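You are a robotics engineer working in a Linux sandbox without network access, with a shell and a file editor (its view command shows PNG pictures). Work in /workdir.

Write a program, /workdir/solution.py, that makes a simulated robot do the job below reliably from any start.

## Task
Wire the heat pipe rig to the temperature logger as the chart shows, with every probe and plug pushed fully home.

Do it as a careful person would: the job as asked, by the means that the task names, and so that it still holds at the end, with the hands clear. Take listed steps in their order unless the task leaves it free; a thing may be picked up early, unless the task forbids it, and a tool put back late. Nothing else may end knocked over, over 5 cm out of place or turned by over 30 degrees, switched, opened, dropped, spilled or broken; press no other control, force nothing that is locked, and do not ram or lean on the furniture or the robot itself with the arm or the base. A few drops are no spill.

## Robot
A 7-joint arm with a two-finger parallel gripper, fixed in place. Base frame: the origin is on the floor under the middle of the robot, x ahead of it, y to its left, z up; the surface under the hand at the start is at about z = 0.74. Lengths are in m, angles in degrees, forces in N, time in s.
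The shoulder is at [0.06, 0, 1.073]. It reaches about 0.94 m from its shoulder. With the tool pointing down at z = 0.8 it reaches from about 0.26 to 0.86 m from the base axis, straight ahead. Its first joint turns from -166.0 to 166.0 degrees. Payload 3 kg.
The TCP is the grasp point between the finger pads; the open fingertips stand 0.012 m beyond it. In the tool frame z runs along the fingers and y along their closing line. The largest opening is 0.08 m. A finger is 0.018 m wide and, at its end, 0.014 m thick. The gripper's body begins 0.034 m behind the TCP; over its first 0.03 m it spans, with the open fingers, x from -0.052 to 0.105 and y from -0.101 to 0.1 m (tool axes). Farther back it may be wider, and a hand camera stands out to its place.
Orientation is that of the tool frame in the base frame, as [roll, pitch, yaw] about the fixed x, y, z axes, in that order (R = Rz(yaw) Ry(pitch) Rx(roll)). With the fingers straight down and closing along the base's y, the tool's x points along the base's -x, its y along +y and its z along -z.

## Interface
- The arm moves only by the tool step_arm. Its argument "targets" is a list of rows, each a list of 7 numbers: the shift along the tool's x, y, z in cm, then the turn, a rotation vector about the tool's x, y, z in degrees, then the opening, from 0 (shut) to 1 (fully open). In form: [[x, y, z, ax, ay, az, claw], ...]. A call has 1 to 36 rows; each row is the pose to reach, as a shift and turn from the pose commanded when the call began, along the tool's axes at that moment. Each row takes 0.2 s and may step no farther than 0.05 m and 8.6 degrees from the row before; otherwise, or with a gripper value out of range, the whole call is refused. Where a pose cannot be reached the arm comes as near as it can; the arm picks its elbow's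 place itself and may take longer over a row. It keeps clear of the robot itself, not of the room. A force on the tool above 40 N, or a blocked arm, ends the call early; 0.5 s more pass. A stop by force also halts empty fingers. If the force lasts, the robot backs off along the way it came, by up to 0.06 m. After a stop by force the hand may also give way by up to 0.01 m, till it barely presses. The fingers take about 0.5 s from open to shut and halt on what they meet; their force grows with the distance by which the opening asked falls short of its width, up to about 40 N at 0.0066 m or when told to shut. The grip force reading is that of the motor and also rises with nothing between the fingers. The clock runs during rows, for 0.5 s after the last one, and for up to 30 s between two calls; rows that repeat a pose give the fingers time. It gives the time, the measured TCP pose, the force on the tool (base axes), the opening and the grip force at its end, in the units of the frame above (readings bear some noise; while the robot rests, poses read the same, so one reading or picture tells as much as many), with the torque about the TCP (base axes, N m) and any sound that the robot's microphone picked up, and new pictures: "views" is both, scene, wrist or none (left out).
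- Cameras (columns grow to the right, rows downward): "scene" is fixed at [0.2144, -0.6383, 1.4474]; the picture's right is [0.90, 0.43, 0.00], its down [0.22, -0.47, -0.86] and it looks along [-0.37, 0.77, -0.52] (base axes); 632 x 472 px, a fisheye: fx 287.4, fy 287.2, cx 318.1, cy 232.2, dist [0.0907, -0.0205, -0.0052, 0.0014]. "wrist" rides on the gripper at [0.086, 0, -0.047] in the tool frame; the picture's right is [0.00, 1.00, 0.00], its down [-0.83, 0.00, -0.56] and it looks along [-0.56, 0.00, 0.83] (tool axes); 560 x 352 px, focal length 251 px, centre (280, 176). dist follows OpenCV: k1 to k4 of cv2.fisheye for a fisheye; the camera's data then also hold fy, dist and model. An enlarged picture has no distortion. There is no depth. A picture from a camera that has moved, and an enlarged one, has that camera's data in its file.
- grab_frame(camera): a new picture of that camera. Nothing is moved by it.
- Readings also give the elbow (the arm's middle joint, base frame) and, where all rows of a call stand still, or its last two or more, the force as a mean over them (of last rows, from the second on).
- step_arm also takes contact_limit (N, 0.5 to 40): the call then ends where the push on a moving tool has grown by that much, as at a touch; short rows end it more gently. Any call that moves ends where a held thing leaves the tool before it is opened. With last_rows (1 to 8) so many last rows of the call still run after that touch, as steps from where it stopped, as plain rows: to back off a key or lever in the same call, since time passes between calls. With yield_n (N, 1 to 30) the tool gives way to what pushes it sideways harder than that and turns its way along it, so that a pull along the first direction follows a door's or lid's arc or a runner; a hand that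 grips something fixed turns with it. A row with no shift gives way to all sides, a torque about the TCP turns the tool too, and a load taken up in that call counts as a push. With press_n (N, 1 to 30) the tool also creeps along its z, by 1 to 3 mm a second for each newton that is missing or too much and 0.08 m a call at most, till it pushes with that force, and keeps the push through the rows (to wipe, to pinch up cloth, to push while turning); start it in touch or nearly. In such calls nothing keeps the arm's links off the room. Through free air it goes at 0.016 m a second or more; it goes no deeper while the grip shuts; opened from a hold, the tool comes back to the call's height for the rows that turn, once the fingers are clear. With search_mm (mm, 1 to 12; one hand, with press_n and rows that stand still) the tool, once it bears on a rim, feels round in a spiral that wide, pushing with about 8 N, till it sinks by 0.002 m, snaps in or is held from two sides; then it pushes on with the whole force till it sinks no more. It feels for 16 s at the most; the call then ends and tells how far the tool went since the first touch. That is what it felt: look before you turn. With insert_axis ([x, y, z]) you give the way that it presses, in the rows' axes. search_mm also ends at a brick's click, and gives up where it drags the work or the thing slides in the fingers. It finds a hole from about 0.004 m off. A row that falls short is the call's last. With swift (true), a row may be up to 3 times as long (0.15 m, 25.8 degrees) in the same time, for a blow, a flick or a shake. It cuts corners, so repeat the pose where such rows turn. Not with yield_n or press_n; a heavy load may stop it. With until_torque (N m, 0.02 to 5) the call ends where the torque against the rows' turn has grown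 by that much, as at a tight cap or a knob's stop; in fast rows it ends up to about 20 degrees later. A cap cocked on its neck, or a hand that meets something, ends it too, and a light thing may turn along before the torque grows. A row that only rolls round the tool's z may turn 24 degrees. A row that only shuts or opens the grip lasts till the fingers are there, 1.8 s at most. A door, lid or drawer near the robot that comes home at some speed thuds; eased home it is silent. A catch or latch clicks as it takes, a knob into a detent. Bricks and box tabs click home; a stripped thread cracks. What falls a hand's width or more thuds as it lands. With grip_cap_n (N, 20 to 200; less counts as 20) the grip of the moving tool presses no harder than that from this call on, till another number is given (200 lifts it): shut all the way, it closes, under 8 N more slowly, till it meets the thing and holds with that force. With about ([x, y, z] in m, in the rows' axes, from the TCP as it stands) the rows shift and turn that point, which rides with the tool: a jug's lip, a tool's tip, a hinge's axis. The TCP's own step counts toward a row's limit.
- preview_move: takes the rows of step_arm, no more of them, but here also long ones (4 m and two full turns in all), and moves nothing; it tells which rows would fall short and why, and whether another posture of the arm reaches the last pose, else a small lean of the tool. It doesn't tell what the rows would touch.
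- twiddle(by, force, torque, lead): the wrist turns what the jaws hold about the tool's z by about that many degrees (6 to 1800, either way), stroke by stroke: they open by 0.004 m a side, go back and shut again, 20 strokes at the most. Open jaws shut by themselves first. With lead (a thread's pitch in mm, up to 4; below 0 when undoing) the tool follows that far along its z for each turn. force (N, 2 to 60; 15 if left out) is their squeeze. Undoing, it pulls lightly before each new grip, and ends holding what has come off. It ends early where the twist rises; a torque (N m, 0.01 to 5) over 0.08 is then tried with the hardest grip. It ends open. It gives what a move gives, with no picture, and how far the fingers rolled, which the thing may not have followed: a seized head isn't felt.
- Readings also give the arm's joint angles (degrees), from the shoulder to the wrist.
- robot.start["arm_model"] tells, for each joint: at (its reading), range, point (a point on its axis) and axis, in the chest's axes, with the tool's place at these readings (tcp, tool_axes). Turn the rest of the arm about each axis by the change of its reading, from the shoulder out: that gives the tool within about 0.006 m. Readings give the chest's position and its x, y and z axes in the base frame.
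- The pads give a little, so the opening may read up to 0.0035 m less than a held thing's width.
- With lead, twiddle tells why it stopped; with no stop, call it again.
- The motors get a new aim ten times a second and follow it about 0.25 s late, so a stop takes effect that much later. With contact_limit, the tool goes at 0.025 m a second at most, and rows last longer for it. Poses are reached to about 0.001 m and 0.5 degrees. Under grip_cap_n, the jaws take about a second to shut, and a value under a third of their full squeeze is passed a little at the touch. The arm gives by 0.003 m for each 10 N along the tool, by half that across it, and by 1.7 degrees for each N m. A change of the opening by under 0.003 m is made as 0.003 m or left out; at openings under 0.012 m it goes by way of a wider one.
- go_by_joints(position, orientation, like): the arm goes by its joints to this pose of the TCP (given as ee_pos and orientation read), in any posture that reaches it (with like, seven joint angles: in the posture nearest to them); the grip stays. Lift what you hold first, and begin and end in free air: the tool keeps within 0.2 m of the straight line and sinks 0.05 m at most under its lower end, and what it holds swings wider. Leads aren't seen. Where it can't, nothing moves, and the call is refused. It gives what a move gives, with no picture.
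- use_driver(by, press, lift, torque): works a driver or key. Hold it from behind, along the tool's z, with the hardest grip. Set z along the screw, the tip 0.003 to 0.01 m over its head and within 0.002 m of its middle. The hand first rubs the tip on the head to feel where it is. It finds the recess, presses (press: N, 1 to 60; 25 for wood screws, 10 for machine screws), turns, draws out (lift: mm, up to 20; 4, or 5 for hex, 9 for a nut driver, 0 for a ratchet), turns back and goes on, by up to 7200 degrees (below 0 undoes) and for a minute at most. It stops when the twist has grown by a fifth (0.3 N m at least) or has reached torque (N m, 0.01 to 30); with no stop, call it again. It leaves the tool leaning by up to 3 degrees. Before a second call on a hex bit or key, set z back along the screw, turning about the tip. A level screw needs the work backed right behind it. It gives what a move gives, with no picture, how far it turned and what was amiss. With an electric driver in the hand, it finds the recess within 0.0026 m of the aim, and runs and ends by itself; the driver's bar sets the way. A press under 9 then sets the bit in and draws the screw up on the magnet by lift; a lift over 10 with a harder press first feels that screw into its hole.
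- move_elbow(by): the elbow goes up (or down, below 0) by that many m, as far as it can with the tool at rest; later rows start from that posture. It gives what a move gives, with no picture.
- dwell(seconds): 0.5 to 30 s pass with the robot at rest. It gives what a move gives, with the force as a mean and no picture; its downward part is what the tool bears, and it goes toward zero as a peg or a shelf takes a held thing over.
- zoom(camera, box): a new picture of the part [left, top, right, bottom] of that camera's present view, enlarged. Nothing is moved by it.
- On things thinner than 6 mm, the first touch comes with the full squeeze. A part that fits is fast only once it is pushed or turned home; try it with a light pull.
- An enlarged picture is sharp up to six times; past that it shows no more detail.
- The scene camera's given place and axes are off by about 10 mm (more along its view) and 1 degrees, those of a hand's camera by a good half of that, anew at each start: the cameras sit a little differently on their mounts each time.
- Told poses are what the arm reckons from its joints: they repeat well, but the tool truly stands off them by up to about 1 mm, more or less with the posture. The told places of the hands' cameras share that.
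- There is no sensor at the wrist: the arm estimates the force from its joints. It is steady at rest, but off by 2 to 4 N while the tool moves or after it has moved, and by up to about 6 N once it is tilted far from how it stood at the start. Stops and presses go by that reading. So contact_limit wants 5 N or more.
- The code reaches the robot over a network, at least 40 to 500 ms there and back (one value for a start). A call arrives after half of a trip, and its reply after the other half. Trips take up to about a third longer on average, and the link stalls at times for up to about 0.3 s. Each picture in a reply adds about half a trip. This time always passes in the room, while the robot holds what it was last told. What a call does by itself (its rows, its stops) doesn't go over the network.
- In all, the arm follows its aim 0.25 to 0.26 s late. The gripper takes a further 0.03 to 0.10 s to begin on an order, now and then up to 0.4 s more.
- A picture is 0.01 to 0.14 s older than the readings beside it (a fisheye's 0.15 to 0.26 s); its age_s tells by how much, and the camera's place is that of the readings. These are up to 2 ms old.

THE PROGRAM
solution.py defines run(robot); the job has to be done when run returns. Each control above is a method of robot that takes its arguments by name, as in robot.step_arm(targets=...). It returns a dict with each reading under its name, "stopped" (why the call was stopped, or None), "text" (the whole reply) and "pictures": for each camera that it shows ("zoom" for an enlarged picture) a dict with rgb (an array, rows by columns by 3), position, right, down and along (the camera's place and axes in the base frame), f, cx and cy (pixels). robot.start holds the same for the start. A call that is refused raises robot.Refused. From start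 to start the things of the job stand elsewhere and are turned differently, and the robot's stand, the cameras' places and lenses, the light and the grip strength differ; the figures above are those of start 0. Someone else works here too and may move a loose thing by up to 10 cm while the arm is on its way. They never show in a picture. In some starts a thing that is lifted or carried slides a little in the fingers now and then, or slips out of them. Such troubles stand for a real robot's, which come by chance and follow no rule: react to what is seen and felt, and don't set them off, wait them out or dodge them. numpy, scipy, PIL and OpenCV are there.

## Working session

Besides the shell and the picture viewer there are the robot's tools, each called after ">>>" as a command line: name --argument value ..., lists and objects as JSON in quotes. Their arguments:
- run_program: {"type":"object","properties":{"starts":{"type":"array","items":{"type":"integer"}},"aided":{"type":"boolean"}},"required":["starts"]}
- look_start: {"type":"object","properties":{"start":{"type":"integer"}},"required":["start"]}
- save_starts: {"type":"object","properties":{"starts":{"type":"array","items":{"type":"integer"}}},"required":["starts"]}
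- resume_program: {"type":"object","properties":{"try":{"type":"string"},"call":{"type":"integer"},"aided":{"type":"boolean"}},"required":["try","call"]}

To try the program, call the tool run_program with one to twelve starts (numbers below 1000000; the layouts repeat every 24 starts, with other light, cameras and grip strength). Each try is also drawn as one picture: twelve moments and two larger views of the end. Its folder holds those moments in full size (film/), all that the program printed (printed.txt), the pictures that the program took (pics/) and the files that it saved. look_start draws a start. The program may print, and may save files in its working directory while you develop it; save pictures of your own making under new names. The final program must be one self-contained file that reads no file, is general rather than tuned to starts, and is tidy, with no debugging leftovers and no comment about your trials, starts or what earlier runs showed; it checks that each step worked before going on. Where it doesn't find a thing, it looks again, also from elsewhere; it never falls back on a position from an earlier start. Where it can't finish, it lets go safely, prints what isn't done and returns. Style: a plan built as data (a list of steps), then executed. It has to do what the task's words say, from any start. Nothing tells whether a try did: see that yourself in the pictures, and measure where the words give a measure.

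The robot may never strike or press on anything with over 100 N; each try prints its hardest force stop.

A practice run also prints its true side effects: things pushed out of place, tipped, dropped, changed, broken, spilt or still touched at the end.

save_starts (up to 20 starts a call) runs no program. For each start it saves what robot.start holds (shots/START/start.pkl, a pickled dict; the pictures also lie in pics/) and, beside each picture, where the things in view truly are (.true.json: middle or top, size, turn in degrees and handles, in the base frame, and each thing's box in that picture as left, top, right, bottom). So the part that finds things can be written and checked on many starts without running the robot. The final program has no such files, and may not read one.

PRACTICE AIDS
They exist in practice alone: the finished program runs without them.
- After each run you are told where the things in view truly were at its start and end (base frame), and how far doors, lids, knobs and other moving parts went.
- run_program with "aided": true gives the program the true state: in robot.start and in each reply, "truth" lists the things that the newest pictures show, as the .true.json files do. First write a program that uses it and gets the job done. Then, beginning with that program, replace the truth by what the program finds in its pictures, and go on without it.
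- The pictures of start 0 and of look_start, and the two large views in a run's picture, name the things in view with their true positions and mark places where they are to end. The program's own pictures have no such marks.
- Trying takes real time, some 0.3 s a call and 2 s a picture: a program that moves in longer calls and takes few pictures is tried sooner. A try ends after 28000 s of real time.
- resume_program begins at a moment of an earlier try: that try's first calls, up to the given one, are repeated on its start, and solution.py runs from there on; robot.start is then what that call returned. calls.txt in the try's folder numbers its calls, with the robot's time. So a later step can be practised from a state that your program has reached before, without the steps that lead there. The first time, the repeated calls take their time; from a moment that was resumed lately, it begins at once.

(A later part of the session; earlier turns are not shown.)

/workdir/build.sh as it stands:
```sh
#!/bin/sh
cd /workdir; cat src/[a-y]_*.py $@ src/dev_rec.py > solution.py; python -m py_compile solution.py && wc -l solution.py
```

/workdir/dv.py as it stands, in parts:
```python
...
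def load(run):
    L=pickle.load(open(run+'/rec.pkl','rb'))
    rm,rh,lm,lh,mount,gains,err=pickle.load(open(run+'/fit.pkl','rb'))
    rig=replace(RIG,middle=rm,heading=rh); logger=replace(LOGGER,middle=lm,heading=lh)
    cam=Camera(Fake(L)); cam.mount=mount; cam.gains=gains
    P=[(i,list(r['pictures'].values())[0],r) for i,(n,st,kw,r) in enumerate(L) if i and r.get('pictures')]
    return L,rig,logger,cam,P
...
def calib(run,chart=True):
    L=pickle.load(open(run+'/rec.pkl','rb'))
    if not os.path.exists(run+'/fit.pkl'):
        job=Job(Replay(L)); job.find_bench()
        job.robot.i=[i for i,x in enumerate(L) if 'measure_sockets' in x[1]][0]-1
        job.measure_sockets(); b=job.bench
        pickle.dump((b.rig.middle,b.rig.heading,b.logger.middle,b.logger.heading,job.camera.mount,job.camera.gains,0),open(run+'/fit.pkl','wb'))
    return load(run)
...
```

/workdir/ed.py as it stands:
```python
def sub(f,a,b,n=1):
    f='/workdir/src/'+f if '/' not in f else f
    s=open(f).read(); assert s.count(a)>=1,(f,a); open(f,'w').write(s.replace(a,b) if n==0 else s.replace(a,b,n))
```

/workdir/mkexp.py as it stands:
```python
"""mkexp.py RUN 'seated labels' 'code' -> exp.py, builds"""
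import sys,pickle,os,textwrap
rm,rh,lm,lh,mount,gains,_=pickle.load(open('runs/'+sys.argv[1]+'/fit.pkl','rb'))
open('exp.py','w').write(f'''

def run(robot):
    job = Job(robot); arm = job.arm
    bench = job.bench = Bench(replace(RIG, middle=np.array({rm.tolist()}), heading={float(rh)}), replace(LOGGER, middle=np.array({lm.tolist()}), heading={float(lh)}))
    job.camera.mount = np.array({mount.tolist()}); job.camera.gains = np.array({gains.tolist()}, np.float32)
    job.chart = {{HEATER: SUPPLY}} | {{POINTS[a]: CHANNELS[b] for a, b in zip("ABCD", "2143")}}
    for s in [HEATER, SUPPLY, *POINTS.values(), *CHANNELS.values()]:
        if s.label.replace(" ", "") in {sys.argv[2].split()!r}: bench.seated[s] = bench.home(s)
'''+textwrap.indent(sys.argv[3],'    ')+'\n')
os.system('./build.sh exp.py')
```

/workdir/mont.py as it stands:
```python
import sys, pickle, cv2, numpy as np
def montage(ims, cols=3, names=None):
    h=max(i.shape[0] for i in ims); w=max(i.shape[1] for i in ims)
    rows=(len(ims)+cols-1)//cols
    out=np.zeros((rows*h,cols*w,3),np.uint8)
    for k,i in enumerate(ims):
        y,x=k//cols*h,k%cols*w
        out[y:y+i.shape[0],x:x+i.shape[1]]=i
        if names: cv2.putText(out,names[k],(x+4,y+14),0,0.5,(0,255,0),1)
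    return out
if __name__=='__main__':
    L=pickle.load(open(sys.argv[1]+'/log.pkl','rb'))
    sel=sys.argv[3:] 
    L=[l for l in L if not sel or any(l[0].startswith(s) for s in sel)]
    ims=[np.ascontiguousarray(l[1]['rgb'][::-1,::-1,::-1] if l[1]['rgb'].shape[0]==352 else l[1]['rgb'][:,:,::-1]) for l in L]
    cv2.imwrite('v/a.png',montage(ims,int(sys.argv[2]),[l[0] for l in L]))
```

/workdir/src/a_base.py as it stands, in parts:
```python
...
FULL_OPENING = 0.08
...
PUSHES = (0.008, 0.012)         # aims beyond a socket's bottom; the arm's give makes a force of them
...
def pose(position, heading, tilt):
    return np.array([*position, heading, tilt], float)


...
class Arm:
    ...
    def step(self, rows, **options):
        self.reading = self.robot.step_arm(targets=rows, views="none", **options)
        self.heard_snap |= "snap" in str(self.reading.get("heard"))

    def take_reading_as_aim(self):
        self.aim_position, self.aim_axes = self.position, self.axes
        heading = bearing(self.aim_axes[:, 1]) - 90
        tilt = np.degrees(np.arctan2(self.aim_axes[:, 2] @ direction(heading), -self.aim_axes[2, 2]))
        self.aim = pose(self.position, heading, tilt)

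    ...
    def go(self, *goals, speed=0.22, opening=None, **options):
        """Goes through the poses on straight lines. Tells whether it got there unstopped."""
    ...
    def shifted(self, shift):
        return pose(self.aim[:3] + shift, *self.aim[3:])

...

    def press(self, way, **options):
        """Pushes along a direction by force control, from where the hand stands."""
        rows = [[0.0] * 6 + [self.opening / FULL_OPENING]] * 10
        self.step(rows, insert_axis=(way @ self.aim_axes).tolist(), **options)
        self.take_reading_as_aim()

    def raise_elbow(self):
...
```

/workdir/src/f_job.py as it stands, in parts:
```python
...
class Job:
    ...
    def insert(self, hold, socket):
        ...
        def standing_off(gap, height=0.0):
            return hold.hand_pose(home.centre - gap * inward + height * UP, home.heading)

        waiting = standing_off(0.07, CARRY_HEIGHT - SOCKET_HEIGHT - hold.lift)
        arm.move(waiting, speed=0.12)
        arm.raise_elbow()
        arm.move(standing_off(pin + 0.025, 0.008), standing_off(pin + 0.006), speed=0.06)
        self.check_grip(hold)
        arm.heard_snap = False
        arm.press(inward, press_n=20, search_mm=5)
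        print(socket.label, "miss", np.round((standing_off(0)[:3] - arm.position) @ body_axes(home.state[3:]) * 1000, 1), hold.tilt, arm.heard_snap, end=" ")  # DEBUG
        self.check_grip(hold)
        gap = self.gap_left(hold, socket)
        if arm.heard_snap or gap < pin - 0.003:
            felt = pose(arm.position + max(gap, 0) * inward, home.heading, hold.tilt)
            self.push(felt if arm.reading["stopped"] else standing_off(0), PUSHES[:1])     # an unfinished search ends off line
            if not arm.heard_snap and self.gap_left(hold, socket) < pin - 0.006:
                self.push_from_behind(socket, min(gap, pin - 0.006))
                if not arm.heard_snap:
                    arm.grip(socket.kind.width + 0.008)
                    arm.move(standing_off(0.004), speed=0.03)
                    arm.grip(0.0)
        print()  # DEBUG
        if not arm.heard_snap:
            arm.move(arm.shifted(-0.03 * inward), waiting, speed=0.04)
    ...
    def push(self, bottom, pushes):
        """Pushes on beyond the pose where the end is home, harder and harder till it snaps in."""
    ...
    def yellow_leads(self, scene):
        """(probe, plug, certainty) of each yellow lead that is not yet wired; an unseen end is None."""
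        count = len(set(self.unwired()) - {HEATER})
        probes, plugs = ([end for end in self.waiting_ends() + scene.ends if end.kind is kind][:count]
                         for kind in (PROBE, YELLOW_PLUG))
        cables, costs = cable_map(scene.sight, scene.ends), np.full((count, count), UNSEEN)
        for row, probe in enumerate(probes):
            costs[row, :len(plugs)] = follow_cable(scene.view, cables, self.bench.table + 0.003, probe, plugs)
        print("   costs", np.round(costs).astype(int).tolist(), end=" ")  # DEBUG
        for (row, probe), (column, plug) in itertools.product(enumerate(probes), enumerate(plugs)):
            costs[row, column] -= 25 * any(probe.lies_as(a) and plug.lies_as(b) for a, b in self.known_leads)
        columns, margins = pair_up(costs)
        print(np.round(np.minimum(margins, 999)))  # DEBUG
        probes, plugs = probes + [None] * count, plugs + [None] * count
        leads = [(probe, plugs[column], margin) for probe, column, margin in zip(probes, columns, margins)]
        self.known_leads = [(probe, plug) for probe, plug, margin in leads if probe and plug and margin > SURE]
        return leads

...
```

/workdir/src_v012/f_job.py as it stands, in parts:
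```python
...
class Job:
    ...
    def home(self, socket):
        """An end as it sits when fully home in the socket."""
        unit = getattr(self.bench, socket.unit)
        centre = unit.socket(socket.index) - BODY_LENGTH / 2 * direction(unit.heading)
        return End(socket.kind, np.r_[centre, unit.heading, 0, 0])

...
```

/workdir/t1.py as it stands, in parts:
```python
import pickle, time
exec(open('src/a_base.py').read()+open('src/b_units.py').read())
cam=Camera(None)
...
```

>>> resume_program --try "019_start25" --call 105 --aided true

```text
start 25: the program ran to its end; ended at 176 s after 5 calls; force stops 0; side effects: none; picture: runs/024_start25/film.png
truly, at the start (base frame, m): heater lead middle [0.57, 0.28, 0.743]; red plug middle [0.396, 0.473, 0.748], turned 42.0 degrees; red plug middle [0.743, 0.087, 0.748], turned -138.0 degrees; thermocouple lead middle [0.661, 0.107, 0.743]; steel probe middle [0.467, 0.284, 0.748], turned 48.0 degrees; yellow plug middle [0.854, -0.069, 0.748], turned -132.0 degrees; thermocouple lead middle [0.571, 0.148, 0.743]; steel probe middle [0.402, 0.349, 0.748], turned 40.0 degrees; yellow plug middle [0.739, -0.052, 0.748], turned -140.0 degrees; thermocouple lead middle [0.564, 0.076, 0.743]; steel probe middle [0.397, 0.278, 0.748], turned 40.0 degrees; yellow plug middle [0.739, -0.119, 0.748], turned -137.0 degrees; thermocouple lead middle [0.474, 0.136, 0.743]; steel probe middle [0.311, 0.341, 0.748], turned 39.0 degrees; yellow plug middle [0.637, -0.069, 0.748], turned -141.0 degrees
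truly, at the end (base frame, m): heater lead middle [0.542, 0.24, 0.761]; red plug middle [0.491, 0.428, 0.782], turned -45.0 degrees; red plug middle [0.741, 0.175, 0.783], turned -45.0 degrees; thermocouple lead middle [0.661, 0.108, 0.743]; steel probe middle [0.468, 0.285, 0.748], turned 47.0 degrees; yellow plug middle [0.854, -0.069, 0.748], turned -132.0 degrees; thermocouple lead middle [0.571, 0.148, 0.743]; steel probe middle [0.402, 0.349, 0.748], turned 40.0 degrees; yellow plug middle [0.739, -0.052, 0.748], turned -140.0 degrees; thermocouple lead middle [0.564, 0.076, 0.743]; steel probe middle [0.397, 0.278, 0.748], turned 40.0 degrees; yellow plug middle [0.739, -0.119, 0.748], turned -137.0 degrees; thermocouple lead middle [0.474, 0.136, 0.743]; steel probe middle [0.311, 0.341, 0.748], turned 39.0 degrees; yellow plug middle [0.637, -0.069, 0.748], turned -141.0 degrees; wiring chart middle [0.876, 0.385, 0.918], turned -46.0 degrees
before [0.7364 0.1708 0.7955] [-178.3, 21.8, -133.1] [-5.6, -1.4, -9.8] [  3.4  -0.3 -11.5] [0.739, 0.173, 0.784] -44.0 85
[ 0.7380666   0.17322634  0.78894229 45.07847207 23.        ]
-> -2.5 26 True after [0.7404 0.1744 0.796 ] [180.0, 22.8, -135.2] [-5.2, -4.0, -8.7] [  1.6  -0.7 -12. ] [0.742, 0.175, 0.784] -44.0 85
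```

```bash
cd /workdir && python - <<'EOF'
import pickle,numpy as np
L=pickle.load(open('runs/024_start25/rec.pkl','rb'))
for n,st,kw,r in L:
    t=[t for t in r.get('truth',[]) if t['name']=='red plug'][-1:]
    print(n,st[-3:],np.round(kw['targets'][-1],2) if 'targets' in kw else '', r['ee_pos'],r['orientation'],r['contact_force'],r['ft_torque'],r['grip_width'],r.get('heard'),[(x['centre'],x['tilt']) for x in t])
print(L[0][3]['text'][:900])
L=pickle.load(open('runs/019_start25/rec.pkl','rb'))
for i in (104,105,106,107,108): print(i,np.round(L[i][2]['targets'][-1],2),L[i][3]['ee_pos'],L[i][3]['orientation'],L[i][3]['contact_force'],L[i][3]['ft_torque'])
print(L[176][3]['text'][:900])
EOF
```

```text
start []  [0.7364, 0.1708, 0.7955] [-178.3, 21.8, -133.1] [-5.6, -1.4, -9.8] [-0.28, 0.21, -0.1] 0.0155 None [([0.739, 0.173, 0.784], 85)]Traceback (most recent call last):
  File "<stdin>", line 5, in <module>
KeyError: 'ee_pos'
```

```bash
cd /workdir && python - <<'EOF'
import pickle,numpy as np
L=pickle.load(open('runs/024_start25/rec.pkl','rb'))
for n,st,kw,r in L:
    if 'ee_pos' not in r: continue
    t=[t for t in r.get('truth',[]) if t['name']=='red plug'][-1:]
    print(n,st[-3:],np.round(kw['targets'][-1],2) if 'targets' in kw else '', r['ee_pos'],r['orientation'],r['contact_force'],r['ft_torque'],r['grip_width'],r.get('heard'),[(x['centre'],x['tilt']) for x in t])
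print(L[0][3]['text'][:1100])
L=pickle.load(open('runs/019_start25/rec.pkl','rb'))
for i in (104,105,106,107,108): print(i,np.round(L[i][2]['targets'][-1],2),L[i][3]['ee_pos'],L[i][3]['orientation'],L[i][3]['contact_force'],L[i][3]['ft_torque'])
print(L[176][3]['text'][:900])
EOF
```

```text
start []  [0.7364, 0.1708, 0.7955] [-178.3, 21.8, -133.1] [-5.6, -1.4, -9.8] [-0.28, 0.21, -0.1] 0.0155 None [([0.739, 0.173, 0.784], 85)]
step_arm ['go', 'send', 'step'] [-0.77  0.05  1.01 -1.01 -1.17  1.7   0.  ] [0.7404, 0.1744, 0.796] [180.0, 22.8, -135.2] [-22.2, -15.0, 6.7] [-0.03, 0.26, 0.17] 0.0153 snap [([0.742, 0.175, 0.784], 85)]
step_arm ['go', 'send', 'step'] [ 0.23 -0.08 -0.87 -0.   -0.   -0.    0.  ] [0.7404, 0.1744, 0.796] [180.0, 22.8, -135.2] [-5.2, -4.0, -8.7] [-0.1, 0.2, 0.08] 0.0153 None [([0.742, 0.175, 0.784], 85)]
step_arm ['grip', 'send', 'step'] [0.  0.  0.  0.  0.  0.  0.3] [0.7404, 0.1744, 0.796] [-179.9, 22.9, -135.2] [0.6, 0.0, 0.7] [0.02, 0.09, 0.07] 0.0243 None [([0.741, 0.175, 0.783], 86)]
step_arm ['go', 'send', 'step'] [-2.34  0.   -5.52  0.    0.    0.    0.3 ] [0.7423, 0.176, 0.8625] [-179.7, 23.8, -134.7] [1.4, 1.2, 0.4] [-0.01, 0.32, 0.07] 0.0243 None [([0.741, 0.175, 0.783], 86)]
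t: 169.7
ee_pos: [0.7364, 0.1708, 0.7955]
orientation: [-178.3, 21.8, -133.1]
contact_force: [-5.6, -1.4, -9.8]
mean force: [-4.91, -4.12, 1.48]
ft_torque: [-0.28, 0.21, -0.1]
grip_width: 0.0155
grasp_force: 23.6
joint angles: [-5.5, 45.6, 19.4, 105.2, -4.7, 12.9, -36.0]
elbow: [0.3409, 0.0001, 1.239]
joints allow a turn about the tool's z of: [200.0, -210.0]
the tool went since the first touch: [0.0025, 0.0023, 0.0026]
chest position: [0.0005, -0.0001, 1.0731]
chest axes: [[1.0, 0.0, -0.0002], [0.0, 1.0, 0.0], [0.0002, 0.0, 1.0]]
104 [-3.75  0.    4.99 -0.    0.   -0.    0.  ] [0.7265, 0.162, 0.7925] [-179.9, 22.9, -134.9] [1.0, 1.2, 2.4] [-0.14, 0.21, -0.04]
105 [0. 0. 0. 0. 0. 0. 0.] [0.7365, 0.1708, 0.7955] [-178.3, 21.8, -133.1] [-5.6, -1.4, -9.8] [-0.28, 0.21, -0.1]
106 [-1.   -0.02  0.4  -1.01 -1.17  1.7   0.  ] [0.7388, 0.1727, 0.7981] [179.8, 22.6, -134.9] [-25.2, -15.4, 0.7] [-0.38, 0.3, 0.11]
107 [ 0.62 -0.03 -0.55  0.   -0.    0.    0.  ] [0.7387, 0.1728, 0.7981] [-180.0, 23.0, -134.7] [-6.7, -3.1, -8.9] [-0.36, 0.19, 0.06]
108 [0.  0.  0.  0.  0.  0.  0.3] [0.7388, 0.1728, 0.7981] [-180.0, 23.1, -134.7] [-1.0, 0.7, 1.7] [-0.17, -0.01, 0.05]
t: 288.9
ee_pos: [0.5288, 0.3866, 0.7927]
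orientation: [180.0, 4.1, -134.9]
contact_force: [-1.4, -2.3, 1.0]
mean force: [-6.32, -6.7, 2.49]
ft_torque: [0.09, 0.08, 0.06]
grip_width: 0.0153
grasp_force: 24.0
joint angles: [54.9, 35.4, -14.5, 116.0, 19.3, 26.6, -18.8]
elbow: [0.2196, 0.1911, 1.2841]
joints allow a turn about the tool's z of: [160.0, -240.0]
the tool went since the first touch: [0.0103, 0.0096, 0.0022]
chest position: [0.0003, -0.0001, 1.0731]
chest axes: [[1.0, 0.0, 0.0], [0.0, 1.0, 0.0], [0.0, 0.0, 1.0]]
heard: snap
stopped in row 10: it sank and bears again, or is held from two sides; the commanded pose is now the measured one
```

```bash
cd /workdir && python - <<'EOF'
from ed import sub
sub('f_job.py','''            felt = pose(arm.position + max(gap, 0) * inward, home.heading, hold.tilt)
            self.push(felt if arm.reading["stopped"] else standing_off(0), PUSHES[:1])     # an unfinished search ends off line
''','''            felt = pose(arm.position + max(gap, 0) * inward, home.heading, hold.tilt)
            self.push(felt if found else standing_off(0), PUSHES[:1])
''')
sub('f_job.py','''        arm.press(inward, press_n=20, search_mm=5)
''','''        found = arm.feel_for_hole(inward)
''')
sub('a_base.py','''    def press(self, way, **options):
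        """Pushes along a direction by force control, from where the hand stands."""
        rows = [[0.0] * 6 + [self.opening / FULL_OPENING]] * 10
        self.step(rows, insert_axis=(way @ self.aim_axes).tolist(), **options)
        self.take_reading_as_aim()
''','''    def feel_for_hole(self, way):
        """Presses on along a direction and feels round. Tells whether the search came to an end in time."""
        rows = [[0.0] * 6 + [self.opening / FULL_OPENING]] * 10
        self.step(rows, insert_axis=(way @ self.aim_axes).tolist(), press_n=20, search_mm=5)
        self.take_reading_as_aim()
        if self.reading["stopped"]:
            return True
        self.go(self.shifted(0.02 * way), contact_limit=7, speed=0.01)      # only a stop makes the aim known again
        return False
''')
EOF
python mkexp.py 019_start25 'HEATER' '
socket=SUPPLY; hold=[h for h in holds_for(RED_PLUG,23) if h.gap>0.004][0]; home=bench.home(socket); arm.opening=0
def show(tag):
    r=arm.reading; p=arm.position
    T = [t for t in r.get("truth", []) if "plug" in t["name"] or "probe" in t["name"]]
    t = min(T, key=lambda t: np.linalg.norm(np.array(t["centre"]) - p))
    print(tag, p, r["orientation"], r["contact_force"], np.round((np.array(t["centre"]) - p) @ body_axes([home.heading, 0, 0]) * 1000, 1), t["centre"], t["yaw"], t["tilt"], r["stopped"])
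show("before"); print(hold.hand_pose(home.centre, home.heading))
arm.go(arm.shifted(0.02 * direction(home.heading)), contact_limit=7, speed=0.01)
show("touch")
job.push(hold.hand_pose(home.centre, home.heading), PUSHES[:1])
show("after")
job.let_go()
show("gone")
'
```

```text
1708 solution.py
```

>>> resume_program --try "019_start25" --call 105 --aided true

```text
start 25: the program ran to its end; ended at 177 s after 6 calls; force stops 0; side effects: none; picture: runs/025_start25/film.png
truly, at the start (base frame, m): heater lead middle [0.57, 0.28, 0.743]; red plug middle [0.396, 0.473, 0.748], turned 42.0 degrees; red plug middle [0.743, 0.087, 0.748], turned -138.0 degrees; thermocouple lead middle [0.661, 0.107, 0.743]; steel probe middle [0.467, 0.284, 0.748], turned 48.0 degrees; yellow plug middle [0.854, -0.069, 0.748], turned -132.0 degrees; thermocouple lead middle [0.571, 0.148, 0.743]; steel probe middle [0.402, 0.349, 0.748], turned 40.0 degrees; yellow plug middle [0.739, -0.052, 0.748], turned -140.0 degrees; thermocouple lead middle [0.564, 0.076, 0.743]; steel probe middle [0.397, 0.278, 0.748], turned 40.0 degrees; yellow plug middle [0.739, -0.119, 0.748], turned -137.0 degrees; thermocouple lead middle [0.474, 0.136, 0.743]; steel probe middle [0.311, 0.341, 0.748], turned 39.0 degrees; yellow plug middle [0.637, -0.069, 0.748], turned -141.0 degrees
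truly, at the end (base frame, m): heater lead middle [0.542, 0.24, 0.761]; red plug middle [0.491, 0.428, 0.782], turned -45.0 degrees; red plug middle [0.742, 0.176, 0.783], turned -45.0 degrees; thermocouple lead middle [0.661, 0.108, 0.743]; steel probe middle [0.468, 0.285, 0.748], turned 47.0 degrees; yellow plug middle [0.854, -0.069, 0.748], turned -132.0 degrees; thermocouple lead middle [0.571, 0.149, 0.743]; steel probe middle [0.402, 0.349, 0.748], turned 40.0 degrees; yellow plug middle [0.739, -0.052, 0.748], turned -140.0 degrees; thermocouple lead middle [0.564, 0.076, 0.743]; steel probe middle [0.397, 0.278, 0.748], turned 40.0 degrees; yellow plug middle [0.739, -0.119, 0.748], turned -137.0 degrees; thermocouple lead middle [0.474, 0.136, 0.743]; steel probe middle [0.311, 0.341, 0.748], turned 39.0 degrees; yellow plug middle [0.637, -0.069, 0.748], turned -141.0 degrees; wiring chart middle [0.876, 0.385, 0.918], turned -46.0 degrees
before [0.7364 0.1708 0.7955] [-178.3, 21.8, -133.1] [-5.6, -1.4, -9.8] [  3.4  -0.3 -11.5] [0.739, 0.173, 0.784] -44.0 85 None
[ 0.7380666   0.17322634  0.79294229 45.07847207 23.        ]
touch [0.7367 0.1709 0.796 ] [-179.3, 21.5, -133.5] [-0.7, 0.8, -0.6] [  3.1  -0.1 -12. ] [0.739, 0.173, 0.784] -44.0 84 stopped in row 2: the force on the tool changed by as much as was asked; the commanded pose now lies on the row's line, as far along as the tool got
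-> -1.1 20 True after [0.7393 0.1735 0.7946] [-179.9, 23.0, -135.1] [-0.4, -0.6, 1.1] [  3.7  -0.1 -11.6] [0.742, 0.176, 0.783] -45.0 86 None
gone [0.7393 0.1739 0.8545] [-179.9, 23.0, -135.1] [0.2, 0.8, 1.3] [  3.4  -0.4 -71.5] [0.742, 0.176, 0.783] -45.0 86 None
```

```bash
cd /workdir && python - <<'EOF'
import pickle,numpy as np,glob
for run in sorted(glob.glob('runs/015_*')+glob.glob('runs/012_*')):
    try: L=pickle.load(open(run+'/rec.pkl','rb'))
    except Exception: continue
    T=[r['truth'] for n,st,kw,r in L if r.get('truth')]
    if not T: continue
    t=[x for x in max(T[-12:],key=len) if x['name'] in('red plug','steel probe','yellow plug')]
    print(run[5:],[(x['tilt'],round(x['centre'][2]*1000-782)) for x in t])
EOF
```

```text
012_start0 [(92, -1), (90, 0), (90, 0), (90, 0), (90, 0), (90, 0), (90, 0), (90, 0), (90, 0), (90, 0)]
012_start11 [(91, 0), (90, 0), (90, 0), (90, 0), (90, 0), (90, 0), (90, 0), (91, 0), (90, 0), (91, 0)]
012_start13 [(91, 0), (90, 0), (90, 0), (90, 0), (90, 0), (90, 0), (90, -34), (90, -34), (91, 0), (85, 29)]
012_start14 [(90, 0), (90, 0), (90, 0), (90, 0), (90, 0), (90, 0), (90, 0), (90, 0), (90, 0), (90, 0)]
012_start2 [(90, 0), (91, 0), (90, 0), (90, 0), (90, 0), (90, 0), (90, 0), (89, -34), (90, -34), (90, -34)]
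012_start3 [(91, 0), (90, 0), (91, 0), (90, 0), (90, 0), (88, -34), (90, 0), (90, 0), (90, -34), (90, -34)]
015_start13 [(90, 0), (91, 0), (90, 0), (90, 0), (90, 0), (90, 0), (90, 0), (90, 0), (90, 0), (90, 0)]
015_start16 [(90, 0), (91, 0), (90, 0), (90, 0), (91, 0), (90, 0), (91, 0), (91, 0), (90, 0), (90, 0)]
015_start17 [(91, 0), (91, 0), (90, 0), (90, 0), (90, 0), (90, 0), (90, 0), (89, 0), (90, 0), (90, 0)]
015_start20 [(91, 0), (91, 0), (90, 0), (90, 0), (90, 0), (90, 0), (90, 0), (90, 0), (91, 0), (90, 0)]
015_start21 [(93, -1), (91, 0), (91, 0), (90, 0), (53, -18), (90, -34), (68, -30), (90, -34), (90, -34), (90, -34)]
015_start3 [(91, 0), (91, 0), (90, 0), (90, 0), (90, 0), (90, 0), (90, 0), (90, 0), (90, 0), (91, 0)]
015_start4 [(91, -1), (91, 0), (90, 0), (90, 0), (90, 0), (90, 0), (90, 0), (90, 0), (91, 0), (90, 0)]
015_start7 [(90, 0), (91, 0), (90, 0), (90, 0), (90, 0), (90, 0), (90, 0), (90, 0), (91, 0), (90, 0)]
015_start8 [(91, 0), (90, 0), (91, 0), (90, 0), (91, 0), (90, 0), (90, 0), (90, 0), (91, 0), (90, 0)]
```

```bash
cd /workdir && python - <<'EOF'
from ed import sub
sub('f_job.py','''        print("   costs", np.round(costs).astype(int).tolist(), end=" ")  # DEBUG
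''','')
sub('f_job.py','''        print(np.round(np.minimum(margins, 999)))  # DEBUG
''','''        if margins.min() < 40: print("   costs", np.round(costs).astype(int).tolist(), np.round(margins))  # DEBUG
''')
EOF
./build.sh
```

```text
1683 solution.py
```

>>> run_program --starts '[60,42,43,45,46,47]'

```text
start 60: the program ran to its end; ended at 654 s after 372 calls; force stops 0; side effects: none; picture: runs/026_start60/film.png
truly, at the start (base frame, m): heater lead middle [0.62, -0.204, 0.744]; red plug middle [0.597, 0.054, 0.748], turned 1.0 degrees; red plug middle [0.633, -0.462, 0.748], turned -177.0 degrees; thermocouple lead middle [0.59, -0.16, 0.743]; steel probe middle [0.647, 0.096, 0.748], turned -8.0 degrees; yellow plug middle [0.533, -0.415, 0.748], turned 169.0 degrees; thermocouple lead middle [0.583, -0.355, 0.744]; steel probe middle [0.557, -0.097, 0.748], turned -1.0 degrees; yellow plug middle [0.597, -0.614, 0.748], turned -177.0 degrees; thermocouple lead middle [0.5, -0.265, 0.743]; steel probe middle [0.532, -0.005, 0.748], turned -7.0 degrees; yellow plug middle [0.467, -0.525, 0.748], turned 173.0 degrees; thermocouple lead middle [0.393, -0.295, 0.743]; steel probe middle [0.4, -0.033, 0.748], turned -2.0 degrees; yellow plug middle [0.386, -0.557, 0.748], turned 178.0 degrees
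truly, at the end (base frame, m): heater lead middle [0.554, -0.183, 0.759]; red plug middle [0.65, 0.005, 0.782], turned -90.0 degrees; red plug middle [0.65, -0.35, 0.782], turned -90.0 degrees; thermocouple lead middle [0.577, -0.228, 0.76]; steel probe middle [0.652, -0.105, 0.782], turned -90.0 degrees; yellow plug middle [0.652, -0.4, 0.782], turned -90.0 degrees; thermocouple lead middle [0.566, -0.247, 0.756]; steel probe middle [0.652, -0.05, 0.782], turned -89.0 degrees; yellow plug middle [0.652, -0.449, 0.782], turned -92.0 degrees; thermocouple lead middle [0.563, -0.355, 0.762]; steel probe middle [0.652, -0.16, 0.782], turned -90.0 degrees; yellow plug middle [0.652, -0.55, 0.782], turned -90.0 degrees; thermocouple lead middle [0.531, -0.359, 0.758]; steel probe middle [0.652, -0.215, 0.782], turned -90.0 degrees; yellow plug middle [0.652, -0.5, 0.782], turned -90.0 degrees
The chart reads: HEATER to SUPPLY, A to CH 2, B to CH 1, C to CH 4, D to CH 3
moved red plug 90 0 -0.06 0.0 [-0.331  0.068] [-0.331  0.201]
moved yellow plug -90 0 -0.06 0.0 [0.334 0.068] [0.349 0.16 ]
moved red plug -90 0 -0.06 0.0 [0.147 0.036] [0.192 0.224]
moved steel probe 90 -5 -0.06 0.0 [-0.371  0.019] [-0.431  0.161]
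HEATER miss [-2.   1.3 -0.3] 5.0 True -> -0.2 23 True 
SUPPLY miss [-1.4  1.3 -0.4] 23.0 True -> -0.1 22 True 
A miss [0.2 1.3 0.1] 5.0 True -> -0.5 24 True 
CH 2 miss [ 1.   1.4 -0.4] 23.0 True -> -0.0 25 True 
B miss [-0.6  1.1 -0.5] 5.0 True -> -0.5 22 True 
moved yellow plug -90 0 -0.06 0.0 [-0.019  0.099] [-0.034  0.193]
   costs [[30, 8, 90], [90, 90, -22], [28, -22, 90]] [ 29. 172.  29.]
CH 1 miss [ 1.7  1.5 -0.9] 23.0 True -> 0.7 22 True 
moved steel probe 90 0 -0.06 0.0 [-0.27   0.133] [-0.27   0.161]
C miss [-0.3  1.4  0.1] 5.0 True -> -0.4 21 True 
CH 4 miss [ 0.8  1.3 -0.2] 23.0 True -> 0.7 25 True 
D miss [1.6 1.3 0.7] 5.0 False -> -1.4 18 True 
CH 3 miss [ 5.4  1.7 -1. ] 23.0 False -> 0.7 26 True 
HEATER:-0.4/0.73 A:-1.0/0.57 B:0.2/0.58 C:-1.0/0.57 D:-0.4/0.50 SUPPLY:-1.0/0.75 CH 2:-0.7/0.74 CH 1:-1.0/0.79 CH 4:-0.7/0.79 CH 3:-0.7/0.80 
All five leads are wired, with every end home.

start 42: the program ran to its end; ended at 643 s after 342 calls; force stops 0; side effects: none; picture: runs/026_start42/film.png
truly, at the start (base frame, m): heater lead middle [0.592, 0.305, 0.743]; red plug middle [0.404, 0.484, 0.748], turned 46.0 degrees; red plug middle [0.78, 0.126, 0.748], turned -134.0 degrees; thermocouple lead middle [0.603, 0.365, 0.743]; steel probe middle [0.422, 0.555, 0.748], turned 44.0 degrees; yellow plug middle [0.784, 0.175, 0.748], turned -136.0 degrees; thermocouple lead middle [0.473, 0.303, 0.743]; steel probe middle [0.305, 0.504, 0.748], turned 40.0 degrees; yellow plug middle [0.641, 0.102, 0.748], turned -140.0 degrees; thermocouple lead middle [0.576, 0.226, 0.743]; steel probe middle [0.41, 0.427, 0.748], turned 32.0 degrees; yellow plug middle [0.761, 0.04, 0.748], turned -135.0 degrees; thermocouple lead middle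 [0.577, 0.101, 0.743]; steel probe middle [0.362, 0.25, 0.748], turned 55.0 degrees; yellow plug middle [0.792, -0.048, 0.748], turned -125.0 degrees
truly, at the end (base frame, m): heater lead middle [0.523, 0.338, 0.758]; red plug middle [0.456, 0.534, 0.782], turned -45.0 degrees; red plug middle [0.707, 0.283, 0.782], turned -45.0 degrees; thermocouple lead middle [0.649, 0.219, 0.763]; steel probe middle [0.574, 0.418, 0.782], turned -45.0 degrees; yellow plug middle [0.85, 0.143, 0.782], turned -45.0 degrees; thermocouple lead middle [0.555, 0.281, 0.755]; steel probe middle [0.535, 0.457, 0.782], turned -45.0 degrees; yellow plug middle [0.744, 0.249, 0.782], turned -45.0 degrees; thermocouple lead middle [0.577, 0.297, 0.758]; steel probe middle [0.496, 0.496, 0.782], turned -45.0 degrees; yellow plug middle [0.779, 0.213, 0.782], turned -45.0 degrees; thermocouple lead middle [0.629, 0.192, 0.758]; steel probe middle [0.613, 0.38, 0.782], turned -45.0 degrees; yellow plug middle [0.815, 0.178, 0.782], turned -45.0 degrees
The chart reads: HEATER to SUPPLY, A to CH 2, B to CH 1, C to CH 4, D to CH 3
moved red plug 90 0 -0.06 0.0 [-0.284  0.086] [-0.299  0.184]
moved red plug -90 0 -0.06 0.0 [0.193 0.078] [0.238 0.248]
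moved yellow plug -90 0 -0.06 0.0 [0.201 0.035] [0.306 0.224]
moved steel probe 90 0 -0.06 0.0 [-0.176  0.051] [-0.236  0.224]
HEATER miss [ 3.2 -0.2 -1.9] 5.0 False -> -0.1 24 True 
SUPPLY miss [-3.5 -0.7 -0.7] 23.0 True -> 0.1 22 True 
   costs [[80, 90, 28, 3], [3, 90, 90, 90], [30, 5, 5, 36], [31, 6, 8, 90]] [ 56. 112.   1.   1.]
A miss [-0.4 -0.4 -1.3] 5.0 True -> -0.1 26 True 
CH 2 miss [ 2.7 -1.4 -1.4] 23.0 False -> -1.4 20 True 
B miss [ 1.2 -0.6 -0.2] 5.0 True -> 0.9 30 True 
CH 1 miss [-2.2 -0.7 -0.8] 23.0 True -> -0.1 23 True 
C miss [ 0.9 -0.3 -0.4] 5.0 True -> 0.5 28 True 
CH 4 miss [ 1.9 -0.9 -0.9] 23.0 False -> -2.0 17 True 
D miss [ 0.8 -0.4 -1.1] 5.0 True -> 0.6 29 True 
CH 3 miss [ 3.9 -0.7 -0.6] 23.0 False -> -0.0 23 True 
HEATER:-0.4/0.73 A:-0.4/0.59 B:-0.1/0.69 C:-1.0/0.60 D:-0.1/0.62 SUPPLY:-0.7/0.78 CH 2:-1.0/0.80 CH 1:-1.0/0.79 CH 4:-0.4/0.79 CH 3:-1.0/0.81 
All five leads are wired, with every end home.

start 43: the program ran to its end; ended at 502 s after 321 calls; force stops 0; side effects: none; picture: runs/026_start43/film.png
truly, at the start (base frame, m): heater lead middle [0.613, 0.308, 0.743]; red plug middle [0.409, 0.47, 0.748], turned 52.0 degrees; red plug middle [0.817, 0.147, 0.748], turned -128.0 degrees; thermocouple lead middle [0.466, 0.318, 0.743]; steel probe middle [0.266, 0.488, 0.748], turned 50.0 degrees; yellow plug middle [0.665, 0.148, 0.748], turned -130.0 degrees; thermocouple lead middle [0.655, 0.204, 0.743]; steel probe middle [0.472, 0.392, 0.748], turned 44.0 degrees; yellow plug middle [0.838, 0.016, 0.748], turned -136.0 degrees; thermocouple lead middle [0.415, 0.231, 0.743]; steel probe middle [0.221, 0.407, 0.748], turned 50.0 degrees; yellow plug middle [0.592, 0.039, 0.748], turned -140.0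 degrees; thermocouple lead middle [0.543, 0.126, 0.744]; steel probe middle [0.328, 0.275, 0.748], turned 48.0 degrees; yellow plug middle [0.763, -0.017, 0.748], turned -125.0 degrees
truly, at the end (base frame, m): heater lead middle [0.511, 0.338, 0.757]; red plug middle [0.456, 0.534, 0.782], turned -45.0 degrees; red plug middle [0.707, 0.283, 0.782], turned -45.0 degrees; thermocouple lead middle [0.556, 0.274, 0.756]; steel probe middle [0.535, 0.457, 0.782], turned -45.0 degrees; yellow plug middle [0.744, 0.249, 0.782], turned -45.0 degrees; thermocouple lead middle [0.582, 0.299, 0.756]; steel probe middle [0.496, 0.496, 0.782], turned -45.0 degrees; yellow plug middle [0.779, 0.213, 0.782], turned -45.0 degrees; thermocouple lead middle [0.631, 0.192, 0.758]; steel probe middle [0.613, 0.379, 0.782], turned -45.0 degrees; yellow plug middle [0.815, 0.178, 0.782], turned -45.0 degrees; thermocouple lead middle [0.648, 0.216, 0.763]; steel probe middle [0.574, 0.418, 0.782], turned -44.0 degrees; yellow plug middle [0.85, 0.143, 0.782], turned -45.0 degrees
The chart reads: HEATER to SUPPLY, A to CH 2, B to CH 1, C to CH 4, D to CH 3
moved red plug -90 0 -0.06 0.0 [0.246 0.034] [0.396 0.16 ]
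moved red plug 90 -10 -0.06 0.0 [-0.117  0.088] [-0.117  0.186]
HEATER miss [ 1.5 -1.5 -0.7] 5.0 True -> 0.6 30 True 
SUPPLY miss [-4.8 -0.2 -1.2] 23.0 True -> 0.2 25 True 
moved steel probe 90 0 -0.06 0.0 [-0.167  0.103] [-0.182  0.202]
A miss [ 2.1 -0.9 -0.5] 5.0 True -> 0.8 29 True 
CH 2 miss [ 2.5 -0.1 -0.8] 23.0 False -> -1.9 21 True 
B miss [ 1.8 -0.8 -0.1] 5.0 True -> 1.0 31 True 
CH 1 miss [-2.  -0.2 -0.7] 23.0 True -> 0.0 26 True 
C miss [ 1.4 -1.  -1.5] 5.0 True -> 0.8 29 True 
CH 4 miss [3.3 0.  0.3] 23.0 False -> -0.6 22 True 
D miss [ 5.7 -0.9  0.4] 5.0 False -> 0.6 33 True 
CH 3 miss [-2.2  0.4 -0.8] 23.0 True -> -0.1 27 True 
HEATER:-0.7/0.74 A:-0.1/0.58 B:0.5/0.66 C:0.5/0.59 D:-1.0/0.64 SUPPLY:-0.1/0.78 CH 2:0.2/0.80 CH 1:-0.7/0.78 CH 4:0.5/0.80 CH 3:0.5/0.80 
All five leads are wired, with every end home.

start 45: the program ran to its end; ended at 561 s after 372 calls; force stops 0; side effects: none; picture: runs/026_start45/film.png
truly, at the start (base frame, m): heater lead middle [0.61, 0.192, 0.744]; red plug middle [0.494, 0.408, 0.748], turned 17.0 degrees; red plug middle [0.79, 0.014, 0.748], turned -139.0 degrees; thermocouple lead middle [0.573, 0.276, 0.743]; steel probe middle [0.393, 0.458, 0.748], turned 37.0 degrees; yellow plug middle [0.754, 0.094, 0.748], turned -143.0 degrees; thermocouple lead middle [0.713, 0.232, 0.743]; steel probe middle [0.534, 0.424, 0.748], turned 43.0 degrees; yellow plug middle [0.891, 0.04, 0.748], turned -137.0 degrees; thermocouple lead middle [0.545, 0.18, 0.743]; steel probe middle [0.355, 0.36, 0.748], turned 47.0 degrees; yellow plug middle [0.736, 0.0, 0.748], turned -133.0 degrees; thermocouple lead middle [0.526, 0.09, 0.743]; steel probe middle [0.333, 0.267, 0.748], turned 47.0 degrees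; yellow plug middle [0.719, -0.088, 0.748], turned -133.0 degrees
truly, at the end (base frame, m): heater lead middle [0.562, 0.296, 0.758]; red plug middle [0.491, 0.498, 0.782], turned -45.0 degrees; red plug middle [0.742, 0.247, 0.782], turned -45.0 degrees; thermocouple lead middle [0.614, 0.272, 0.757]; steel probe middle [0.532, 0.461, 0.782], turned -45.0 degrees; yellow plug middle [0.815, 0.178, 0.782], turned -45.0 degrees; thermocouple lead middle [0.595, 0.234, 0.756]; steel probe middle [0.571, 0.422, 0.782], turned -45.0 degrees; yellow plug middle [0.779, 0.213, 0.782], turned -45.0 degrees; thermocouple lead middle [0.684, 0.182, 0.765]; steel probe middle [0.61, 0.383, 0.782], turned -45.0 degrees; yellow plug middle [0.885, 0.107, 0.782], turned -45.0 degrees; thermocouple lead middle [0.664, 0.157, 0.759]; steel probe middle [0.648, 0.344, 0.782], turned -45.0 degrees; yellow plug middle [0.85, 0.143, 0.782], turned -45.0 degrees
The chart reads: HEATER to SUPPLY, A to CH 2, B to CH 1, C to CH 4, D to CH 3
moved red plug 90 0 -0.06 0.0 [-0.217  0.077] [-0.262  0.16 ]
moved yellow plug -90 0 -0.06 0.0 [0.322 0.057] [0.367 0.168]
moved steel probe 90 0 -0.06 0.0 [-0.127  0.047] [-0.127  0.16 ]
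HEATER miss [ 2.8 -2.1 -0.3] 5.0 False -> 1.2 29 True 
SUPPLY miss [-1.5 -1.2 -0.6] 23.0 True -> -0.1 28 True 
moved steel probe 90 0 -0.06 0.0 [-0.321  0.113] [-0.336  0.16 ]
A miss [ 2.  -1.4 -0.6] 5.0 True -> 1.6 35 True 
CH 2 miss [-1.4 -1.5 -0.2] 23.0 True -> -0.1 27 True 
B miss [ 2.5 -1.3  0.2] 5.0 True -> 2.2 35 True 
moved yellow plug 180 10 -0.06 0.0 [0.269 0.172] [0.224 0.16 ]
moved yellow plug -90 0 -0.06 0.0 [0.228 0.158] [0.198 0.16 ]
CH 1 miss [-2.  -1.5  0.1] 23.0 True -> -0.0 25 True 
C miss [ 2.2 -1.5 -0.6] 5.0 True -> 1.9 35 True 
CH 4 miss [ 3.2 -1.6  0.4] 23.0 False -> -1.4 24 True 
D miss [ 2.3 -1.4 -0.7] 5.0 False -> 0.5 28 True 
CH 3 miss [-1.7 -2.   0.3] 23.0 True -> -0.2 25 True 
HEATER:-0.4/0.77 A:0.2/0.64 B:0.5/0.64 C:1.4/0.59 D:1.4/0.60 SUPPLY:0.2/0.80 CH 2:0.2/0.82 CH 1:0.2/0.83 CH 4:0.5/0.81 CH 3:0.5/0.82 
All five leads are wired, with every end home.

start 46: the program ran to its end; ended at 591 s after 307 calls; force stops 1, the hardest at 43 N; side effects: none; picture: runs/026_start46/film.png
truly, at the start (base frame, m): heater lead middle [0.652, 0.201, 0.743]; red plug middle [0.453, 0.369, 0.748], turned 53.0 degrees; red plug middle [0.84, 0.022, 0.748], turned -135.0 degrees; thermocouple lead middle [0.593, 0.271, 0.745]; steel probe middle [0.428, 0.472, 0.748], turned 44.0 degrees; yellow plug middle [0.757, 0.073, 0.752], turned -130.0 degrees; thermocouple lead middle [0.575, 0.218, 0.744]; steel probe middle [0.381, 0.394, 0.748], turned 41.0 degrees; yellow plug middle [0.762, 0.036, 0.748], turned -145.0 degrees; thermocouple lead middle [0.544, 0.219, 0.743]; steel probe middle [0.386, 0.428, 0.748], turned 38.0 degrees; yellow plug middle [0.696, 0.006, 0.748], turned -144.0 degrees; thermocouple lead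 middle [0.59, 0.033, 0.743]; steel probe middle [0.401, 0.214, 0.748], turned 46.0 degrees; yellow plug middle [0.779, -0.148, 0.748], turned -134.0 degrees
truly, at the end (base frame, m): heater lead middle [0.583, 0.268, 0.755]; red plug middle [0.527, 0.463, 0.782], turned -45.0 degrees; red plug middle [0.778, 0.212, 0.782], turned -45.0 degrees; thermocouple lead middle [0.616, 0.23, 0.759]; steel probe middle [0.606, 0.387, 0.782], turned -45.0 degrees; yellow plug middle [0.814, 0.178, 0.782], turned -45.0 degrees; thermocouple lead middle [0.656, 0.228, 0.76]; steel probe middle [0.567, 0.425, 0.782], turned -44.0 degrees; yellow plug middle [0.85, 0.143, 0.782], turned -45.0 degrees; thermocouple lead middle [0.721, 0.148, 0.76]; steel probe middle [0.645, 0.348, 0.782], turned -44.0 degrees; yellow plug middle [0.921, 0.072, 0.782], turned -45.0 degrees; thermocouple lead middle [0.7, 0.121, 0.758]; steel probe middle [0.684, 0.309, 0.782], turned -45.0 degrees; yellow plug middle [0.885, 0.107, 0.782], turned -45.0 degrees
The chart reads: HEATER to SUPPLY, A to CH 2, B to CH 1, C to CH 4, D to CH 3
moved steel probe 90 0 -0.06 0.0 [-0.352  0.079] [-0.367  0.213]
HEATER miss [-1.6  0.6 -0.6] 5.0 True -> 0.1 29 True 
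SUPPLY miss [ 1.9  1.4 -2. ] 23.0 True -> 1.8 32 True 
   costs [[31, 4, 16, 90], [90, 90, 90, 4], [21, 13, 3, 90], [6, 30, 20, 90]] [ 22. 170.  22.  33.]
moved steel probe 90 0 -0.06 0.0 [-0.33   0.167] [-0.315  0.181]
A miss [-0.3  0.7 -0.5] 5.0 True -> -0.1 29 True 
CH 2 miss [ 3.   1.4 -1. ] 23.0 False -> -0.9 25 True 
B miss [ 1.3  0.9 -1.2] 5.0 False -> -1.3 19 True 
CH 1 miss [-1.5  1.4 -1.1] 23.0 True -> 0.4 25 True 
C miss [-1.   0.7  0.4] 5.0 True -> 0.1 28 True 
CH 4 miss [ 4.7  2.  -0.8] 31.0 False -> 0.6 4 True 
D miss [-2.3  0.9 -0.4] 5.0 True -> -0.1 28 True 
CH 3 miss [ 3.1  1.2 -0.7] 23.0 False -> 3.1 34 False -> -1.6 17 True 
HEATER:0.2/0.71 A:-1.0/0.57 B:-1.0/0.65 C:-1.0/0.63 D:0.2/0.64 SUPPLY:-0.4/0.73 CH 2:0.2/0.78 CH 1:0.2/0.77 CH 4:0.2/0.76 CH 3:0.8/0.80 
All five leads are wired, with every end home.

start 47: the program ran to its end; ended at 821 s after 580 calls; force stops 0; side effects: none; picture: runs/026_start47/film.png
truly, at the start (base frame, m): heater lead middle [0.672, 0.228, 0.743]; red plug middle [0.48, 0.403, 0.748], turned 49.0 degrees; red plug middle [0.862, 0.051, 0.75], turned -132.0 degrees; thermocouple lead middle [0.532, 0.288, 0.743]; steel probe middle [0.349, 0.476, 0.748], turned 44.0 degrees; yellow plug middle [0.715, 0.1, 0.748], turned -136.0 degrees; thermocouple lead middle [0.737, 0.186, 0.743]; steel probe middle [0.527, 0.338, 0.748], turned 65.0 degrees; yellow plug middle [0.933, 0.016, 0.748], turned -128.0 degrees; thermocouple lead middle [0.489, 0.211, 0.744]; steel probe middle [0.3, 0.393, 0.748], turned 46.0 degrees; yellow plug middle [0.663, 0.016, 0.748], turned -148.0 degrees; thermocouple lead middle [0.535, 0.153, 0.743]; steel probe middle [0.329, 0.315, 0.748], turned 51.0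 degrees; yellow plug middle [0.743, -0.002, 0.748], turned -134.0 degrees
truly, at the end (base frame, m): heater lead middle [0.563, 0.3, 0.755]; red plug middle [0.491, 0.498, 0.782], turned -44.0 degrees; red plug middle [0.742, 0.247, 0.781], turned -45.0 degrees; thermocouple lead middle [0.612, 0.263, 0.758]; steel probe middle [0.532, 0.461, 0.782], turned -45.0 degrees; yellow plug middle [0.815, 0.178, 0.782], turned -45.0 degrees; thermocouple lead middle [0.765, 0.131, 0.751]; steel probe middle [0.566, 0.293, 0.748], turned 51.0 degrees; yellow plug middle [0.998, 0.069, 0.748], turned -82.0 degrees; thermocouple lead middle [0.681, 0.193, 0.764]; steel probe middle [0.61, 0.383, 0.782], turned -45.0 degrees; yellow plug middle [0.885, 0.107, 0.782], turned -45.0 degrees; thermocouple lead middle [0.616, 0.224, 0.759]; steel probe middle [0.571, 0.422, 0.782], turned -45.0 degrees; yellow plug middle [0.779, 0.213, 0.782], turned -45.0 degrees
The chart reads: HEATER to SUPPLY, A to CH 2, B to CH 1, C to CH 4, D to CH 3
moved red plug -90 0 -0.06 0.0 [0.295 0.069] [0.325 0.16 ]
moved red plug 90 10 -0.06 0.0 [-0.189  0.086] [-0.189  0.17 ]
neighbour moved red plug 0 0 -0.06 0.04 [0.315 0.157] [0.345 0.184]
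moved yellow plug -90 -15 -0.06 0.0 [0.367 0.043] [0.352 0.232]
HEATER miss [-0.6  0.  -1.6] 5.0 False -> -1.8 20 True 
SUPPLY miss [-8.2  0.3  1.1] 23.0 True -> 0.5 26 True 
A miss [-0.6  0.4  0.1] 5.0 True -> -0.1 29 True 
CH 2 miss [-1.8  0.2 -0.7] 23.0 True -> 0.0 28 True 
B miss [ 3.1  0.6 -0.9] 5.0 False -> -0.9 25 True 
CH 1 miss [-2.   0.1 -0. ] 23.0 True -> -0.4 22 True 
C miss [ 2.1  0.2 -0.8] 5.0 False -> -0.2 22 True 
CH 4 miss [-1.1  0.1 -0.3] 23.0 True -> -0.1 30 True 
Could not wire D: D is not wired to CH 3.
HEATER:-0.1/0.76 A:-0.1/0.66 B:0.2/0.61 C:0.2/0.59 SUPPLY:0.2/0.79 CH 2:-0.1/0.80 CH 1:-0.1/0.82 CH 4:-0.7/0.79 
Could not check the wiring: D is not wired to CH 3.
Not done: D to CH 3.
```

```bash
cd /workdir && cat sv.py; python -c "
from dv import *
calib('runs/026_start47')"; python sv.py 026_start47 026_start47 0 200 2 0.48 2>&1 | tail -12 | cut -c1-250
```

```text
"""sv.py RUN FITRUN [lo hi cols scale]: the surveys of a run"""
from dv import *
from mont import montage
L=pickle.load(open('runs/'+sys.argv[1]+'/rec.pkl','rb'))
fit='runs/'+sys.argv[2]
if not os.path.exists(fit+'/fit.pkl'): calib(fit)
rm,rh,lm,lh,mount,gains,_=pickle.load(open(fit+'/fit.pkl','rb'))
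cam=Camera.__new__(Camera); cam.mount=mount; cam.gains=gains
lo,hi,cols,sc=(list(map(float,sys.argv[3:]))+[0,99,2,0.6][len(sys.argv)-3:])
ks=[i for i,x in enumerate(L) if x[0]=='grab_frame' and 'panorama' in x[1]][int(lo):int(hi)]
ims=[cv2.resize(u8(pano(cam,L,k)[0].rgb[::-1,::-1][300:920,230:1480])[:,:,::-1],None,fx=sc,fy=sc,interpolation=cv2.INTER_AREA) for k in ks]
cv2.imwrite('v/a.png',montage(ims,int(cols),[str(k) for k in ks]))
```

View /workdir/v/a.png

```text
read_image /workdir/v/a.png failed: ret.returncode=1, ret.stderr=b'convert: the picture is 1200x7450 pixels; each side may be at most 4096\n'
```

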